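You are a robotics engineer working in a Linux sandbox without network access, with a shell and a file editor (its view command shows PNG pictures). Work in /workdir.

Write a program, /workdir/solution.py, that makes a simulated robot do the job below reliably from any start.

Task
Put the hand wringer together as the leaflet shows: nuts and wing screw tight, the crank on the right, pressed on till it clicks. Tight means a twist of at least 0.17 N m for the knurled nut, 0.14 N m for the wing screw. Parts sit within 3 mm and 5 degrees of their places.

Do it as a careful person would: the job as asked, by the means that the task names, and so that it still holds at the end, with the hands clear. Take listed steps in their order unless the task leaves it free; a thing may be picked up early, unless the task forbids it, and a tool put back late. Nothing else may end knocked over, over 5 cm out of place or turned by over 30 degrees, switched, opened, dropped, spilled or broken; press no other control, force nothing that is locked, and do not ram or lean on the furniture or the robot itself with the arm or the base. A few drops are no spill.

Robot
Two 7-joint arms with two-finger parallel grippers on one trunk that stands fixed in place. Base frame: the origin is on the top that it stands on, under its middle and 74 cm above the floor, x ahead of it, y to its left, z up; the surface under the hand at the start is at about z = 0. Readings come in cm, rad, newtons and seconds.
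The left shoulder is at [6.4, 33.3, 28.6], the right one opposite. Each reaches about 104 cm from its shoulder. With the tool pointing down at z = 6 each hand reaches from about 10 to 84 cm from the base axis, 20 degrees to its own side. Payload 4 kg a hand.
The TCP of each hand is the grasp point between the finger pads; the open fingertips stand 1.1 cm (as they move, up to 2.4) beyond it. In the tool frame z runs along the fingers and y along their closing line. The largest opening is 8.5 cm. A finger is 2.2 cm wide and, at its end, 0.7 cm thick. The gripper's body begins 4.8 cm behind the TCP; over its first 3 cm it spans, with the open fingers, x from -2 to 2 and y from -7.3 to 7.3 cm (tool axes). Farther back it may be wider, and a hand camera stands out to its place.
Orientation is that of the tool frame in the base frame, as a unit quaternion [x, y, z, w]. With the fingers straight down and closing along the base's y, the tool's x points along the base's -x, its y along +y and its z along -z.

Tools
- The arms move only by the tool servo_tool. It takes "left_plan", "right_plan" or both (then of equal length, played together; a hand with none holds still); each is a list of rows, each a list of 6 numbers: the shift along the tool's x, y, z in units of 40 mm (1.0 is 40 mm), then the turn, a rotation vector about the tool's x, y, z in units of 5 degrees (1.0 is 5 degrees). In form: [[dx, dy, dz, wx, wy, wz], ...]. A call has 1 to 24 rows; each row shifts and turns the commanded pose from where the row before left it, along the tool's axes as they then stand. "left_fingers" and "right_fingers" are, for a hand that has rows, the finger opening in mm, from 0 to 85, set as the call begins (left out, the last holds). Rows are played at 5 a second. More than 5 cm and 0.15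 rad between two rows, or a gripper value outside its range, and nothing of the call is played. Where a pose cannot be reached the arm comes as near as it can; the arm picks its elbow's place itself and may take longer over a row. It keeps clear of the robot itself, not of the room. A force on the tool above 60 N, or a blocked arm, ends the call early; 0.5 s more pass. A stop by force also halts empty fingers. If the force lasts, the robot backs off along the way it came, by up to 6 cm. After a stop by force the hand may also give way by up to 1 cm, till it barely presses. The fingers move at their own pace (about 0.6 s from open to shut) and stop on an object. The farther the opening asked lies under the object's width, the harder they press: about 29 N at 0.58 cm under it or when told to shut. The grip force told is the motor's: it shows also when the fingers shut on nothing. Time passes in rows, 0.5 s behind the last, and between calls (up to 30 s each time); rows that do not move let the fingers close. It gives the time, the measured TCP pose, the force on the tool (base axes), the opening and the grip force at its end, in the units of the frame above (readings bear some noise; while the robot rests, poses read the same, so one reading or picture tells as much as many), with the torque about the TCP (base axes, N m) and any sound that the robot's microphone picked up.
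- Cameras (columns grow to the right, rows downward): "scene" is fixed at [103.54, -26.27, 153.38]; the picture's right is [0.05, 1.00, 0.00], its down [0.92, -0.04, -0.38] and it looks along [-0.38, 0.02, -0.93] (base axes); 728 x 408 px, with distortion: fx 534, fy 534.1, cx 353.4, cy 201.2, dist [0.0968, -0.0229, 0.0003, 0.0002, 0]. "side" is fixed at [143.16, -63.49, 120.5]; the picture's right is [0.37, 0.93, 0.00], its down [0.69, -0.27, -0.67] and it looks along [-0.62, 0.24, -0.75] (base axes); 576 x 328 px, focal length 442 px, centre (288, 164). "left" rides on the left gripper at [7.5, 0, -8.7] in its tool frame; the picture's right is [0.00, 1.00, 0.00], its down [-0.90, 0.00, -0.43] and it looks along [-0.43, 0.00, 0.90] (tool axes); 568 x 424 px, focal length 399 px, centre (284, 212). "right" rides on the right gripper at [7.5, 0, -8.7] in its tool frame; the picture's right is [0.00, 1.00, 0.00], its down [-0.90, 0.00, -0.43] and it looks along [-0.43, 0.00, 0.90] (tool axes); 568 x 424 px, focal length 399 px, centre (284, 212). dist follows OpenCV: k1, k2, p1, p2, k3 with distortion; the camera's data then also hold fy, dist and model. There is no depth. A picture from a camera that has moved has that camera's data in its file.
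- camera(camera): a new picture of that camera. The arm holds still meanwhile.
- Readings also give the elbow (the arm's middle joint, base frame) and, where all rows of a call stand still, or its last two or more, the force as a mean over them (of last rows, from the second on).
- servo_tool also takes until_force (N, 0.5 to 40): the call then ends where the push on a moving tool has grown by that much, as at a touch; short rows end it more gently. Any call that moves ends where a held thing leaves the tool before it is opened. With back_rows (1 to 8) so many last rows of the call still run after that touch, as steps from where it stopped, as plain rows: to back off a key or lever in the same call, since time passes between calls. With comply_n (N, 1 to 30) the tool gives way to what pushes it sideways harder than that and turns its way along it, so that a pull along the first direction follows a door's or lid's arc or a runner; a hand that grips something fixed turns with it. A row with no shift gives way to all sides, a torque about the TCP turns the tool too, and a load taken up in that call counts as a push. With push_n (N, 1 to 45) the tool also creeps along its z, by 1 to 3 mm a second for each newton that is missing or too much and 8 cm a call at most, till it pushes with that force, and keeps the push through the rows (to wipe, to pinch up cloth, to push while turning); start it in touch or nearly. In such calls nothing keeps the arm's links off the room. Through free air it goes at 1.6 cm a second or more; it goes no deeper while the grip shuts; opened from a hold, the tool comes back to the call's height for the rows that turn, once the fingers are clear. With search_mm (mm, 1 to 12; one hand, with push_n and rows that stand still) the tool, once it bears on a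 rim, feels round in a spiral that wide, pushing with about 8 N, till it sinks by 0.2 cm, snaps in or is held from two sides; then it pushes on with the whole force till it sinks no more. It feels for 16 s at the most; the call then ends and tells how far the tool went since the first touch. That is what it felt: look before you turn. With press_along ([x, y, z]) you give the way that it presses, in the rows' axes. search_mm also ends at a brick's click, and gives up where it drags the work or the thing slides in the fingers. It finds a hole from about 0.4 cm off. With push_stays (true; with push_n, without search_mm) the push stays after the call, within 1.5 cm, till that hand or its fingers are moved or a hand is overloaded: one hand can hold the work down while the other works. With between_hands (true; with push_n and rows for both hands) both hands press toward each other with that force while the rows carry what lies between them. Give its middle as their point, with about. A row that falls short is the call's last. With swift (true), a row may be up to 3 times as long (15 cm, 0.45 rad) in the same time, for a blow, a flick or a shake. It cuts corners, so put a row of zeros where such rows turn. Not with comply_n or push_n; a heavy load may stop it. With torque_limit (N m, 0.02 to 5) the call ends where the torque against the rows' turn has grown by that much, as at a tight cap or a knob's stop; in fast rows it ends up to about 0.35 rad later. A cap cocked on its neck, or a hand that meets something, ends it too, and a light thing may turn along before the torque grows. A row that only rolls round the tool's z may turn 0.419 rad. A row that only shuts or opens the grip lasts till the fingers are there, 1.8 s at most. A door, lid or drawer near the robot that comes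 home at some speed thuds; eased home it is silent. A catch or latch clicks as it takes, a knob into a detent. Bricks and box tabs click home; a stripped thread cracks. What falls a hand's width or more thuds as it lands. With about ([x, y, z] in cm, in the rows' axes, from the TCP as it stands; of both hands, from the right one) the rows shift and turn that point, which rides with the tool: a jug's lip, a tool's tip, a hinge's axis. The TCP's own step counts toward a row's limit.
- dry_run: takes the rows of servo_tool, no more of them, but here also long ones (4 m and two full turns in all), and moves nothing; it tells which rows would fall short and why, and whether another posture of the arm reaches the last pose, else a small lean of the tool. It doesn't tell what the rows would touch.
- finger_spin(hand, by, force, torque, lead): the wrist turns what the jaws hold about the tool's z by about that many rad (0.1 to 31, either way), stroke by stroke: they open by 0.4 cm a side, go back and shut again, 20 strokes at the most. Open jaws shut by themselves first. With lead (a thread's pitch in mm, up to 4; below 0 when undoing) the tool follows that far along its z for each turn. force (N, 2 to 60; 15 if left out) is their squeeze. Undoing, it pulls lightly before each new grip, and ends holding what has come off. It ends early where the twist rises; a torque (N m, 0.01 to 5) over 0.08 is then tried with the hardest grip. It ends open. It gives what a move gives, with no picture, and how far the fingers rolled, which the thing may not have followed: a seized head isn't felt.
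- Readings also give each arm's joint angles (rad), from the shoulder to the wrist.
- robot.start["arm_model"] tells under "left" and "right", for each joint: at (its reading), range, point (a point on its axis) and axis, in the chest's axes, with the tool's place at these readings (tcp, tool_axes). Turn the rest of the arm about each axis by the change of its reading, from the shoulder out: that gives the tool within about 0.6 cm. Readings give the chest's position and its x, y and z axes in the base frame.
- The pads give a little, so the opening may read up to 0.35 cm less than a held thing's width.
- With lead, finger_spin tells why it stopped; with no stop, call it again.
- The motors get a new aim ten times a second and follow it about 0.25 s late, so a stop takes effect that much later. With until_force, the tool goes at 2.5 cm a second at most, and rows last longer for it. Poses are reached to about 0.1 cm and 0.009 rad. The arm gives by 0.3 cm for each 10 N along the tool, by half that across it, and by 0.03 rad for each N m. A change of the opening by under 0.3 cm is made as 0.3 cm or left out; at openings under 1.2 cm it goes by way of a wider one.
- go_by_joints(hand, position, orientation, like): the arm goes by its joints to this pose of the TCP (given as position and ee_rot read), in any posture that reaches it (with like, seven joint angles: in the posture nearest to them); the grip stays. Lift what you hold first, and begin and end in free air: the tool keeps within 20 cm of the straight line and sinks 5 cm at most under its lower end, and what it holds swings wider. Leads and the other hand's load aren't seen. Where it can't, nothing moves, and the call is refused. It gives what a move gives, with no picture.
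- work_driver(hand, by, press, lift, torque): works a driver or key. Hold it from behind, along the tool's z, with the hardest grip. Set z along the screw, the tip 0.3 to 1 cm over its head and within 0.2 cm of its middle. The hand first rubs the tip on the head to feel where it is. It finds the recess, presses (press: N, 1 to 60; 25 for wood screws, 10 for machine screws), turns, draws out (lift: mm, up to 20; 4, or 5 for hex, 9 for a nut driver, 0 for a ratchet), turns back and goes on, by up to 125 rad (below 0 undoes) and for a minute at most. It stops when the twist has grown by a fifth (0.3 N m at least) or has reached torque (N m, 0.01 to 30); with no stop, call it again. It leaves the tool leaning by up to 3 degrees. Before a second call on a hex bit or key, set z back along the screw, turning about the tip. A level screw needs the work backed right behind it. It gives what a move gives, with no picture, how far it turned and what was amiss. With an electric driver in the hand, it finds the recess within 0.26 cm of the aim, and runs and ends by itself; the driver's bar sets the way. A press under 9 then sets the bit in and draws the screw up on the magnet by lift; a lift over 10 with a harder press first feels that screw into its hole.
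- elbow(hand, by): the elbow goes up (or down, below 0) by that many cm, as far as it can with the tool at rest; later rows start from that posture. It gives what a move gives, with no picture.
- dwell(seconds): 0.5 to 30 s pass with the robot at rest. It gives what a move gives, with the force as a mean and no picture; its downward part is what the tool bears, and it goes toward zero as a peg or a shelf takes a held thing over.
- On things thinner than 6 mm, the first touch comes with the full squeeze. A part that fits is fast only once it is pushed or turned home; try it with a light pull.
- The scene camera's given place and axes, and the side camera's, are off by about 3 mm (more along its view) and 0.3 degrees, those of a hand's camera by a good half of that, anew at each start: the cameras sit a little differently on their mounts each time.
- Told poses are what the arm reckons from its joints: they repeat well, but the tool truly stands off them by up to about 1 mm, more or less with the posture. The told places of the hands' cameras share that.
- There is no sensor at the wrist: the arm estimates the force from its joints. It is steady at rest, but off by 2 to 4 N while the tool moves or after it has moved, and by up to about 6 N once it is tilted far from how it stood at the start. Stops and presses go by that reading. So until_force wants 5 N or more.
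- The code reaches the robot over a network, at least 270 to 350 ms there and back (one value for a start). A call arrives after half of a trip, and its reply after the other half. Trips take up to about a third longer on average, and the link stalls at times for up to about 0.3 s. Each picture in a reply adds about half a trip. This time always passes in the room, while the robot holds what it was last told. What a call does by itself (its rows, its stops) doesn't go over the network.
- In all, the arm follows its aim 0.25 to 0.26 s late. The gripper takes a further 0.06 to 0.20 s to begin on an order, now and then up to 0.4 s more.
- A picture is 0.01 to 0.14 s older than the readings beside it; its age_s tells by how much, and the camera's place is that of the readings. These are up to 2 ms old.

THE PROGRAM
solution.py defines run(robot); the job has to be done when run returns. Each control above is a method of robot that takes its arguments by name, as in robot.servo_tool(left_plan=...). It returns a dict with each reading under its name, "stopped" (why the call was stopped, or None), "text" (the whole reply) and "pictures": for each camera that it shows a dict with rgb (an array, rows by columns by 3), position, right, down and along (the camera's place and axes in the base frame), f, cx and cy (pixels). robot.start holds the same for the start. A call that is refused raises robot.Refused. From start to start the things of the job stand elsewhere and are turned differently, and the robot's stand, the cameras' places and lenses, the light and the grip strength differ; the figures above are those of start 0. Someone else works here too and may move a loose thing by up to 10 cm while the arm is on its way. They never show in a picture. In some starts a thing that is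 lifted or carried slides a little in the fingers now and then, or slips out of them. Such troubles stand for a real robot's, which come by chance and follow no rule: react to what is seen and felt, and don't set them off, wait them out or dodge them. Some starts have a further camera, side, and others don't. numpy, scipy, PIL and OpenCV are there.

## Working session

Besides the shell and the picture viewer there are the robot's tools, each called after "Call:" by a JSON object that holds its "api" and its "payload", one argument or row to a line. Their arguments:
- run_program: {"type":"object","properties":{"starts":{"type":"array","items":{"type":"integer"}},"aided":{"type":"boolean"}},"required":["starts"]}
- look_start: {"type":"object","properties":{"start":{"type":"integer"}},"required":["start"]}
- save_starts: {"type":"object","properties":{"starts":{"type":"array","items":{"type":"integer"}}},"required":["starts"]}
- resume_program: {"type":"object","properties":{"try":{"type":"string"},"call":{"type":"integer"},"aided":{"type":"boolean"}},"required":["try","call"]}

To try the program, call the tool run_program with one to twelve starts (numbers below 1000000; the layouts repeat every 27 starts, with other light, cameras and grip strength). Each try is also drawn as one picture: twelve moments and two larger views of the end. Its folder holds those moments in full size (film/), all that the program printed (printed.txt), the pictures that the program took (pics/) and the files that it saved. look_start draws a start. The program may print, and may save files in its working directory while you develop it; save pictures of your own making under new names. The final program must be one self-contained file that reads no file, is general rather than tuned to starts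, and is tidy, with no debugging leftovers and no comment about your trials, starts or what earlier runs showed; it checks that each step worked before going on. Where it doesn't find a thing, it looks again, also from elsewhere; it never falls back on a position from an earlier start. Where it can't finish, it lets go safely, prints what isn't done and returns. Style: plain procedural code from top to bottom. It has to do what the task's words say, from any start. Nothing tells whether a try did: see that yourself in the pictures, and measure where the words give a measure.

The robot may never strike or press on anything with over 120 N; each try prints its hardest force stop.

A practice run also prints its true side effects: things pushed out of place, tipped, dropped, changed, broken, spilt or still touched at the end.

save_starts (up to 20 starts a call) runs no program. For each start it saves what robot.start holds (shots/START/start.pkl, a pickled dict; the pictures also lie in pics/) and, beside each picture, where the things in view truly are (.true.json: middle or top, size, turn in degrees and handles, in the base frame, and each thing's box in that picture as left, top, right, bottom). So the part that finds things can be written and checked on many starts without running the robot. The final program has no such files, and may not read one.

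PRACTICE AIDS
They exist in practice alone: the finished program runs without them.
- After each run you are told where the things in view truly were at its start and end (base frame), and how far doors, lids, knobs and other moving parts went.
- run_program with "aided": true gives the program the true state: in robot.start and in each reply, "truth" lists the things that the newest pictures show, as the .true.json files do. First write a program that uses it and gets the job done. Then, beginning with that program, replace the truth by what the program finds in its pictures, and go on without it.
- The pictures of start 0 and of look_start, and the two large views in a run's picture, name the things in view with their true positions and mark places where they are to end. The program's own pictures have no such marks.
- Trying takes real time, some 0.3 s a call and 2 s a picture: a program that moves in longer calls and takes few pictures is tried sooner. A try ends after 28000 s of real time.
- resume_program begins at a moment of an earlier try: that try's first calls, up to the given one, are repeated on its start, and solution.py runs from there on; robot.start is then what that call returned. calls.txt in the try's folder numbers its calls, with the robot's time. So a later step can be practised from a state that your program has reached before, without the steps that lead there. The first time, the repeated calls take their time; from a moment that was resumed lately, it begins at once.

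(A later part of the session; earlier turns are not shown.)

```bash
cd /workdir && wc -l src/*.py && cat src/a_*.py src/b_*.py
```

```text
  202 src/a_geometry.py
  186 src/b_parts.py
  293 src/c_seeing.py
  326 src/d_moving.py
  237 src/e_knowing.py
   97 src/f_planning.py
  145 src/g_handling.py
  299 src/h_fitting.py
   68 src/z_run.py
 1853 total
"""Puts the hand wringer together as its leaflet shows.

Lengths are in cm and angles in degrees; a pose is a 4 x 4 matrix in the robot's base frame.
The wringer's own axes: x to its right (the crank's end), y to its back, z up from the table.
"""
import itertools
import re
from functools import lru_cache
from types import SimpleNamespace as Record

import cv2
import numpy as np
from scipy.spatial import ConvexHull
from scipy.spatial.transform import Rotation


class Stuck(Exception):
    """A step that cannot be done."""


class Mishap(Exception):
    """Something went otherwise than planned; the step can be tried again."""


# ---------------------------------------------------------------- poses

def unit(vectors):
    vectors = np.asarray(vectors, float)
    return vectors / (np.linalg.norm(vectors, axis=-1, keepdims=True) + 1e-12)


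def pose(position=(0, 0, 0), rotation=np.eye(3)):
    T = np.eye(4)
    T[:3, :3], T[:3, 3] = rotation, position
    return T


def shift(x=0, y=0, z=0):
    return pose((x, y, z))


def turn(x=0, y=0, z=0):
    return pose(rotation=cv2.Rodrigues(np.radians([x, y, z]))[0])


def twist(step):
    """The pose made of a shift and a rotation vector; steps_of undoes it."""
    return shift(*step[:3]) @ turn(*step[3:])


def steps_of(T):
    return np.r_[T[:3, 3], Rotation.from_matrix(T[:3, :3]).as_rotvec(degrees=True)]


def dot(a, b):
    return (a * b).sum(-1, keepdims=True)


def inv(T):
    return pose(-T[:3, :3].T @ T[:3, 3], T[:3, :3].T)


def apply(T, points):
    return np.asarray(points, float) @ T[:3, :3].T + T[:3, 3]


def apart(A, B):
    """Distance and angle between two poses."""
    step = steps_of(inv(A) @ B)
    return np.linalg.norm(step[:3]), np.linalg.norm(step[3:])


def bearing_of(vector):
    return np.degrees(np.arctan2(vector[1], vector[0]))


def aligned(axis):
    """The shortest turn that brings z onto the axis."""
    normal = np.cross((0, 0, 1), unit(axis))
    return turn(*unit(normal + (1e-9, 0, 0)) * np.degrees(np.arccos(np.clip(unit(axis)[2], -1, 1))))


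DOWN = turn(x=180)


# ---------------------------------------------------------------- shapes: unions of convex solids

def box(xs, ys, zs):
    return np.array(list(itertools.product(xs, ys, zs)), float)


def rod(profile, x=0, y=0, sides=24):
    """An upright round solid from its (radius, height) pairs."""
    angles = (np.arange(sides) + .5) * 2 * np.pi / sides
    return np.concatenate([np.c_[x + r * np.cos(angles), y + r * np.sin(angles), np.full(sides, z)]
                           for r, z in profile])


def along_x(corners):
    return corners[:, [2, 0, 1]]


def mirrored(solids, axes='xy'):
    for axis in axes:
        solids = solids + [corners * np.where(np.arange(3) == 'xy'.index(axis), -1, 1) for corners in solids]
    return solids


def depth_in(planes, points):
    """How far the points lie outside a solid; below 0 inside."""
    return (points @ planes[:, :3].T + planes[:, 3]).max(1)


def shape(solids, holes=(), spacing=.25):
    """The solids' planes, and points along their outer edges. holes: (x, y, z, radius), underneath if z is 0."""
    planes, edges = [], []
    for corners in solids:
        hull = ConvexHull(corners)
        planes.append(np.unique(hull.equations.round(5), axis=0))
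        normals = hull.equations[:, :3]
        for face, neighbours in enumerate(hull.neighbors):
            for k, other in enumerate(neighbours):
                if other > face and normals[face] @ normals[other] < .9995:
                    a, b = corners[np.delete(hull.simplices[face], k)]
                    count = max(1, round(np.linalg.norm(b - a) / spacing))
                    edges += [(a + (b - a) * (i + .5) / count, unit(b - a), normals[face], normals[other])
                              for i in range(count)]
    points, tangents, ones, others = np.array(edges).transpose(1, 0, 2)
    cosine = (ones * others).sum(1)
    outer = np.ones(len(points), bool)
    for one, other in ((ones, others), (others, ones)):
        onward = unit(one - cosine[:, None] * other)
        for probe in (points + .03 * onward - .004 * other, points + .03 * one):
            for solid in planes:
                outer &= depth_in(solid, probe) > 0
    edges = list(np.array(edges)[outer])
    for x, y, z, radius in holes:
        face = (0, 0, 1 if z else -1)
        edges += [(spoke * radius + (x, y, z), np.cross(spoke, face), face, face) for spoke in rod([(1, 0)], sides=12)]
    points, tangents, ones, others = np.array(edges).transpose(1, 0, 2)
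    cosine = (ones * others).sum(1)
    corners = np.concatenate(solids)
    low, high = corners.min(0), corners.max(0)
    inner = np.random.default_rng(0).uniform(low, high, (12000, 3))
    inner = inner[np.min([depth_in(solid, inner) for solid in planes], 0) < -.05][:80]
    return Record(planes=planes, bounds=np.array([(s.min(0), s.max(0)) for s in solids]), corners=corners,
                  middle=(low + high) / 2, radius=np.linalg.norm(high - low) / 2, low=low, high=high,
                  points=points, tangents=tangents, ones=ones, others=others, inner=inner,
                  sharp=(cosine < .8) | (cosine > .9999))


def only(form, keep):
    """A shape with just some of its edge points."""
    return Record(**{**vars(form), **{name: getattr(form, name)[keep] for name in ('points', 'tangents', 'ones', 'others', 'sharp')}})


def gap(body, others, enough=2.):
    """The least distance between a (shape, pose) and several others, told up to enough."""
    least = enough
    for other in others:
        if np.linalg.norm(apply(body[1], body[0].middle) - apply(other[1], other[0].middle)) \
                > body[0].radius + other[0].radius + least:
            continue
        for (one, A), (two, B) in ((body, other), (other, body)):
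            points = apply(inv(B) @ A, one.points)
            points = points[((points > two.low - least) & (points < two.high + least)).all(1)]
            if len(points):
                close = ((points.max(0) > two.bounds[:, 0] - least) & (points.min(0) < two.bounds[:, 1] + least))
                for k in np.flatnonzero(close.all(1)):
                    least = min(least, depth_in(two.planes[k], points).min())
    return least


def overlap(body, others):
    """The share of a body that lies inside others."""
    inside = np.zeros(len(body[0].inner), bool)
    for form, T in others:
        points = apply(inv(T) @ body[1], body[0].inner)
        for planes in form.planes if ((points > form.low) & (points < form.high)).all(1).any() else ():
            inside |= depth_in(planes, points) < 0
    return inside.mean()


def hidden(points, eye, bodies):
    """Which points the bodies hide from the eye."""
    covered = np.zeros(len(points), bool)
    for form, T in bodies:
        starts, end = apply(inv(T), points), apply(inv(T), eye)
        lengths = np.linalg.norm(end - starts, axis=1)
        rays = (end - starts) / lengths[:, None]
        middles = form.bounds.mean(1) - end
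        radii = np.linalg.norm(np.ptp(form.bounds, axis=1), axis=1) / 2
        near = (middles ** 2).sum(1) - (rays @ middles.T) ** 2 < radii ** 2
        for k in np.flatnonzero(near.any(0)):
            planes, some = form.planes[k], np.flatnonzero(near[:, k] & ~covered)
            slope = rays[some] @ planes[:, :3].T
            cut = -(starts[some] @ planes[:, :3].T + planes[:, 3] + .01) / np.where(slope == 0, 1e-9, slope)
            enters = np.where(slope < 0, cut, .08).max(1, initial=.08)
            covered[some] = enters < np.minimum(np.where(slope >= 0, cut, np.inf).min(1), lengths[some])
    return covered


# ---------------------------------------------------------------- the wringer and the robot, as shapes

POST_X, POST_TOP, STUD_Y, PIN_X, PIN_Y, PIN_TOP, ROLLER_Z = 13., 20.47, 2.25, 7.5, 6.21, 11.52, 9.75

FRAME = shape(
    [box((-15.95, 15.95), (-7.97, 7.97), (0, 4.25)), box((-15.15, 15.15), (-7.35, 7.35), (4.25, 5.48))]
    + mirrored([np.r_[box((12.03, 13.97), (1.32, 3.07), (5.4, 19.98)), box((12.03, 13.97), (1.58, 3.07), (POST_TOP,))],
                np.r_[box((12.03, 13.97), (3.07, 4.18), (5.4,)), box((12.03, 13.97), (3.07, 3.08), (8.84,))],
                box((3.04, 4.96), (3.07, 3.42), (5.4, 6.)),
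                rod([(.59, 5.4), (.59, 10.14)], PIN_X, PIN_Y),
                rod([(.29, 10.14), (.29, 11.37), (.17, PIN_TOP)], PIN_X, PIN_Y, 12),
                rod([(.72, 5.4), (.72, 5.98)], 13.5, 5.8, 6)])
    + mirrored([box((12.03, 13.97), (-1.32, 1.32), (5.4, 7.86)), box((11.18, 12.03), (-1.18, 1.18), (5.4, 6.))], 'x')
    + [rod([(.3, POST_TOP), (.3, 22.63), (.2, 22.73)], end * POST_X, end * STUD_Y, 12) for end in (1, -1)],
    spacing=.4)
LEAFLET = shape([apply(turn(x=60), box((-21, 21), (0, 30.2), (-.2, 0)))], spacing=1.)
PAN = shape([box((-10.8, 10.8), (-2.7, 2.7), (0, .2))] + mirrored([box((-10.5, 10.5), (2.69, 2.9), (0, 1.57))], 'y')
            + mirrored([box((10.79, 11), (-2.4, 2.4), (0, 1.57))], 'x')
            + mirrored([np.r_[box((10.5,), (2.69, 2.9), (0, 1.57)), box((10.79, 11), (2.4,), (0, 1.57)),
                              box((10.85,), (2.75,), (0, 1.57))]]), spacing=.3)
BEARING = shape([box((-1.45, 1.45), (-1.24, 1.24), (0, 1.4))]
                + mirrored([np.r_[box((-1.45, 1.45), (.55, 1.24), (1.4,)), box((-1.45, 1.45), (.7, 1.24), (5.65,))]], 'y')
                + mirrored([box((1.07, 1.45), (1.24, 1.79), (0, 5.65))]), spacing=.2)
ROLLER_SOLIDS = [along_x(rod([(1.7, -11.36), (1.8, -11.26), (1.8, 11.26), (1.7, 11.36)], sides=32)),
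                 along_x(rod([(.49, -14.75), (.49, 14.75)], sides=16))]
SHORT_ROLLER = shape(ROLLER_SOLIDS, spacing=.4)
LONG_ROLLER = shape(ROLLER_SOLIDS + [along_x(rod([(.73, 14.68), (.73, 15.)], sides=16)),
                                     along_x(rod([(.49, 15.), (.49, 16.73)], sides=16))], spacing=.4)
BLOCK = shape([box((-1.45, 1.45), (-1.24, 1.24), (0, 1.78)), rod([(.35, 1.78), (.35, 2.88), (.25, 3.)], sides=16)]
              + mirrored([box((1.07, 1.45), (1.24, 1.79), (0, 1.78))]), spacing=.2)
SPRING = shape([rod([(.72, 0), (.82, .2), (.82, 2.), (.72, 2.2)])], [(0, 0, 0, .58), (0, 0, 2.2, .58)], spacing=.2)
BAR = shape([box((-14.47, 14.47), (-1.14, 1.14), (0, .9)), box((-11.9, 11.9), (-1.66, 1.66), (0, .9)),
             rod([(.25, .9), (.25, 1.5)], sides=12)])
PAD = shape([rod([(1.18, 0), (1.18, .9), (1.06, 1.)])], [(0, 0, 0, .3)], spacing=.2)
TOP_BAR = shape([box((-9.55, 9.55), (-1.65, 1.65), (0, 1.15)), rod([(1.15, 1.15), (1.15, 2.)])]
                + mirrored([np.r_[box((9.55,), (-1.65, 1.65), (0, 1.15)), box((11.5, 14.52), (-3.09, 3.09), (0, 1.15))]], 'x'),
                [(0, 0, 2., .43), (POST_X, STUD_Y, 1.15, .34), (-POST_X, -STUD_Y, 1.15, .34)])
NUT = shape([rod([(.85, 0), (.85, .5)]), rod([(1.14, .5), (1.23, .59), (1.23, 1.51), (1.14, 1.6)])],
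            [(0, 0, 0, .33), (0, 0, 1.6, .33)], spacing=.2)
BALL = rod([(np.cos(angle), np.sin(angle)) for angle in np.radians(range(-75, 76, 30))], sides=12)
WING_SCREW = shape([rod([(.86, 0), (.86, 2.28), (.76, 2.38)]), rod([(.4, -2.8), (.4, 0)], sides=12),
                    (box((-1.87, 1.87), (-.28, .28), (1.14, 1.97))[:, None] + .3 * BALL).reshape(-1, 3)], spacing=.2)
HOLDER = shape([box((-1.18, 1.18), (-1.18, 1.18), (0, 3.15))])
BOARD = shape([box((-10, 10), (-2.6, 2.6), (0, 1.1))], [(PIN_X, 0, 1.1, .34), (-PIN_X, 0, 1.1, .34)])
CRANK = shape([along_x(rod([(.98, 0), (.98, 2.61)])), box((2., 2.58), (0, 7.55), (-.6, .6)),
               along_x(rod([(.76, 2.58), (.98, 5.), (.96, 7.25), (.7, 7.5)], 6.81))], spacing=.2)
CRANK.inner = np.r_[box((.5, 1.3, 2.1), (-.5, 0, .5), (0,)), box((2.3,), np.arange(1, 6, .33), (.2,))]
CRADLE = shape([box((-10, 10), (-2.5, 2.5), (0, .4))] + mirrored([box((8.2, 9.4), (1, 2.4), (.4, 1.5))]), spacing=.5)

HANDS = ('right', 'left')
OPEN, UPPER_ARM, FOREARM, WRIST = 8.5, 42.1, 31.4, 31.
CAMERA = pose((7.5, 0, -8.7), Rotation.from_matrix([[0, -.9026, -.4304], [1, 0, 0], [0, -.4304, .9026]]).as_matrix())
TRUNK = shape([rod([(4.6, 0), (4.6, 3), (3.4, 10)], sides=12), rod([(2.6, 10), (2.6, 90)], sides=12)], spacing=1.)
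LIMB = shape([rod([(2.5, -4.6), (4.8, -2), (4.8, 14), (2.5, 16.6)], sides=10)], spacing=2.)


def tips_of(opening):
    """How far the fingertips stand beyond the TCP."""
    return np.sqrt(5.75 ** 2 - (opening / 2 - .57) ** 2) - 3.32


def finger(inner, outer, tip, half=1.1):
    angles = np.radians([0, 22.5, 45, 67.5, 90])
    outline = [(half, tip - 3.73)] + list(zip(half - .48 + .48 * np.cos(angles), tip - .48 + .48 * np.sin(angles)))
    return np.concatenate([box((-x, x), (inner, outer), (z,)) for x, z in outline])


@lru_cache(None)
def hand_shape(millimetres):
    """The gripper at this opening, with its camera and the wrist, in the tool frame."""
    y, tip = millimetres / 20, tips_of(millimetres / 10)
    pivot = tip - 4.43

    def link(half, *joints):
        return np.concatenate([along_x(rod([(.6, -half), (.6, half)], *joint, sides=8)) for joint in joints])

    return shape(mirrored([finger(y, y + .68, tip),
                           np.r_[box((-.8, .8), (y + .6,), (tip - .4,)), box((-.8, .8), (y + .6, y + 1.35), (tip - 1.6, pivot))],
                           link(1.95, (y + .75, pivot), (1.27, -7.75)),
                           link(1.4, (y + .75, pivot), (y + 2.65, pivot - .4), (6.3, -6.2 - .62 * y), (3.1, -8.4))], 'y')
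                 + [np.r_[box((-2, 2), (-2, 2), (-4.8,)), box((-2, 2), (-4.2, 4.2), (-7.8,))],
                    rod([(4.2, -7.8), (4.8, -14), (4.8, -36)], sides=12), box((-5.5, -3), (-2, 2), (-8.3, -12.2)),
                    box((3, 10), (-1.4, 1.4), (-9.4, -12)), box((8, 10), (-1.4, 1.4), (-8.2, -9.4)),
                    box((3.3, 8.2), (-4.7, 4.7), (-13.3, -17))], spacing=.5)


def hand_at(opening, T):
    return hand_shape(round(min(opening, OPEN) * 10)), T


def resting(form, x=0, y=0, z=0):
    """A shape turned so, on the table."""
    return shift(z=-apply(turn(x, y, z), form.corners)[:, 2].min()) @ turn(x, y, z)


def grips(width, place, rolls=(0, 180), slides=(0,), leans=(0, 12, -12, 24, -24, 36, -36), bite=.6, cost=0., axes=np.eye(4)):
    """Ways to hold a part for its seat: tool poses in its axes, with the fingertips bite beyond the place."""
    return [Record(width=width, cost=cost + abs(lean) / 12 + abs(slide), seats=True,
                   T=shift(*place) @ axes @ turn(z=roll) @ shift(slide) @ turn(y=lean) @ DOWN @ shift(z=bite - tips_of(width)))
            for slide in slides for roll in rolls for lean in leans]


def tipping_grips(form, width, place, rolls=(0, 180)):
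    """Ways to hold a part from all round, with the fingertips clear of each side on which it may lie."""
    holds = []
    for roll, lean in itertools.product(rolls, range(-180, 180, 15)):
        corners = apply(turn(z=-roll) @ shift(*-np.array(place)), form.corners)
        T = turn(y=lean) @ DOWN @ shift(z=.6 - tips_of(width))
        tips = apply(T, finger(0, 0, tips_of(width)))
        back = np.where(T[:3, 2] > .45, np.minimum(corners.max(0) - .18 - tips.max(0), 0),
                        np.where(T[:3, 2] < -.45, np.maximum(corners.min(0) + .18 - tips.min(0), 0), 0))
        holds.append(Record(width=width, cost=4., seats=False, T=shift(*place) @ turn(z=roll) @ pose(back) @ T))
    return holds


def pinches(width, way, xs=(0,), ys=(0,), zs=(0,)):
    """Places where the fingers can close on a part that way."""
    return [(width, place, np.array(way)) for place in box(xs, ys, zs)]


def round_pinches(width, axis, **places):
    return [pinch for angle in range(0, 180, 15) for pinch in pinches(width, (aligned(axis) @ turn(z=angle))[:3, 0], **places)]


def kind(form, colour, holds=(), pinches=(), turns=2, ready=(np.eye(4),), sides=({},), twin=None, mark=None):
    """turns: how often it looks the same in a turn (0: always); ready: how it is laid out at first; sides: how it can
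    lie on the table; twin: a turn that leaves its outline the same; mark: the edges that tell it from its twin."""
    if twin is not None and mark is None:
        holds = holds + [Record(**{**vars(hold), 'T': twin @ hold.T}) for hold in holds if hold.seats]
    return Record(form=form, colour=colour, holds=holds, pinches=pinches, turns=turns, ready=ready, twin=twin,
                  mark=None if mark is None else only(form, mark), rests=[resting(form, **angles) for angles in sides],
                  poses=np.array([hold.T for hold in holds]))


def round_kind(form, colour, width, height, **options):
    holds = grips(width, (0, 0, height), ALL_ROUND, (0, .45, -.45)) + tipping_grips(form, width, form.middle, ALL_ROUND)
    places = round_pinches(width, Z, zs=[form.middle[2]]) + pinches(form.high[2], Z, zs=[form.middle[2]])
    return kind(form, colour, holds, places, 0, **{'sides': ({}, dict(y=90)), **options})


def slide_kind(form, colour, height, aside, middle, heights):
    holds = (grips(2.9, (0, 0, height), ACROSS) + grips(3.58, (0, 0, aside), slides=(1, -1), cost=2)
             + tipping_grips(form, 2.9, (0, 0, middle), ACROSS) + tipping_grips(form, 3.58, (0, 0, middle)))
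    places = (pinches(2.9, X, zs=heights) + pinches(3.58, Y, (-1.1, 1.1), zs=heights)
              + pinches(form.high[2], Z, zs=[form.middle[2]]))
    return kind(form, colour, holds, places, sides=({}, dict(x=90), dict(y=90), dict(x=180)))


X, Y, Z = np.eye(3)
ACROSS, ALL_ROUND, ALONG = (90, 270), range(0, 360, 15), np.arange(-8.4, 8.5, 2.8)
KINDS = {
    'frame': kind(FRAME, 'green'),
    'leaflet': kind(LEAFLET, 'print', turns=1, ready=[shift(z=.6)]),
    'cradle': kind(CRADLE, 'black'),
    'holder': kind(HOLDER, 'black'),
    'top bar': kind(TOP_BAR, 'green', grips(3.3, (0, 0, .85)),
                    pinches(3.3, Y, ALONG, zs=[.6]) + pinches(1.15, Z, (-3, 3), zs=[.58])),
    'feed board': kind(BOARD, 'wood', grips(5.2, (0, 0, .85)),
                       pinches(5.2, Y, ALONG, zs=[.55]) + pinches(1.1, Z, (-3, 0, 3), (-1.5, 1.5), [.55])),
    'long roller': kind(LONG_ROLLER, 'pale', grips(3.6, (0, 0, 0), bite=1.1), round_pinches(3.6, X, xs=ALONG), 1,
                        [shift(z=2.2)], twin=turn(z=180), mark=LONG_ROLLER.points[:, 0] > 14.6),
    'short roller': kind(SHORT_ROLLER, 'pale', grips(3.6, (0, 0, 0), slides=(0, 1.3, -1.3), bite=1.1),
                         round_pinches(3.6, X, xs=ALONG), ready=[shift(z=2.2)]),
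    'drip pan': kind(PAN, 'pale', grips(5.8, (0, 0, 1.)),
                     pinches(5.8, Y, ALONG, zs=[.8]) + pinches(.2, Y, ALONG, (-2.8, 2.8), [1.])),
    'pressure bar': kind(BAR, 'pale', grips(3.35, (0, 0, .8)),
                         pinches(3.35, Y, ALONG, zs=[.45]) + pinches(.9, Z, (-2.2, 2.2), zs=[.45])),
    'crank': kind(CRANK, 'green', [hold for y in (3., 3.8) for hold in grips(
        .58, (2.29, y, 0), leans=(0, 14, -14, 22, -22), bite=.35, cost=y / 3, axes=turn(x=180) @ turn(z=90))],
        pinches(.58, X, [2.29], (2.6, 4.2)) + pinches(1.2, Z, [2.29], [3.4]) + round_pinches(1.96, X, xs=[1.])
        + round_pinches(1.95, X, xs=[5.8], ys=[6.81]), 1, [resting(CRANK), resting(CRANK, x=180)], (dict(x=180),)),
    'pressure block': slide_kind(BLOCK, 'red', 1.1, 1.1, .9, [.9]),
    'spring': round_kind(SPRING, 'blue', 1.7, 1.6, twin=shift(z=2.2) @ turn(x=180)),
    'thrust pad': round_kind(PAD, 'orange', 2.35, .85, twin=shift(z=1) @ turn(x=180),
                             mark=np.linalg.norm(PAD.points, axis=1) < .5),
    'knurled nut': round_kind(NUT, 'brass', 2.46, 1.1, sides=({}, dict(y=90), dict(x=180))),
    'bearing block': slide_kind(BEARING, 'black', 4.95, 4.5, 2.8, (.9, 2.8, 4.7)),
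    'wing screw': kind(WING_SCREW, 'black', grips(1.72, (0, 0, 1.5))
                       + grips(4.4, (0, 0, 1.7), ACROSS, leans=range(-48, 49, 12), cost=1),
                       pinches(1.72, Y, zs=[1.2]) + pinches(4.35, X, zs=[1.55]) + round_pinches(.8, Z, zs=[-1.5]),
                       2, [shift(z=3.15)], (dict(x=90),)),
}
PAIRS = ('feed board', 'pressure block', 'spring', 'knurled nut', 'bearing block')
STANDS = {'long roller': 'cradle', 'short roller': 'cradle', 'wing screw': 'holder'}
```

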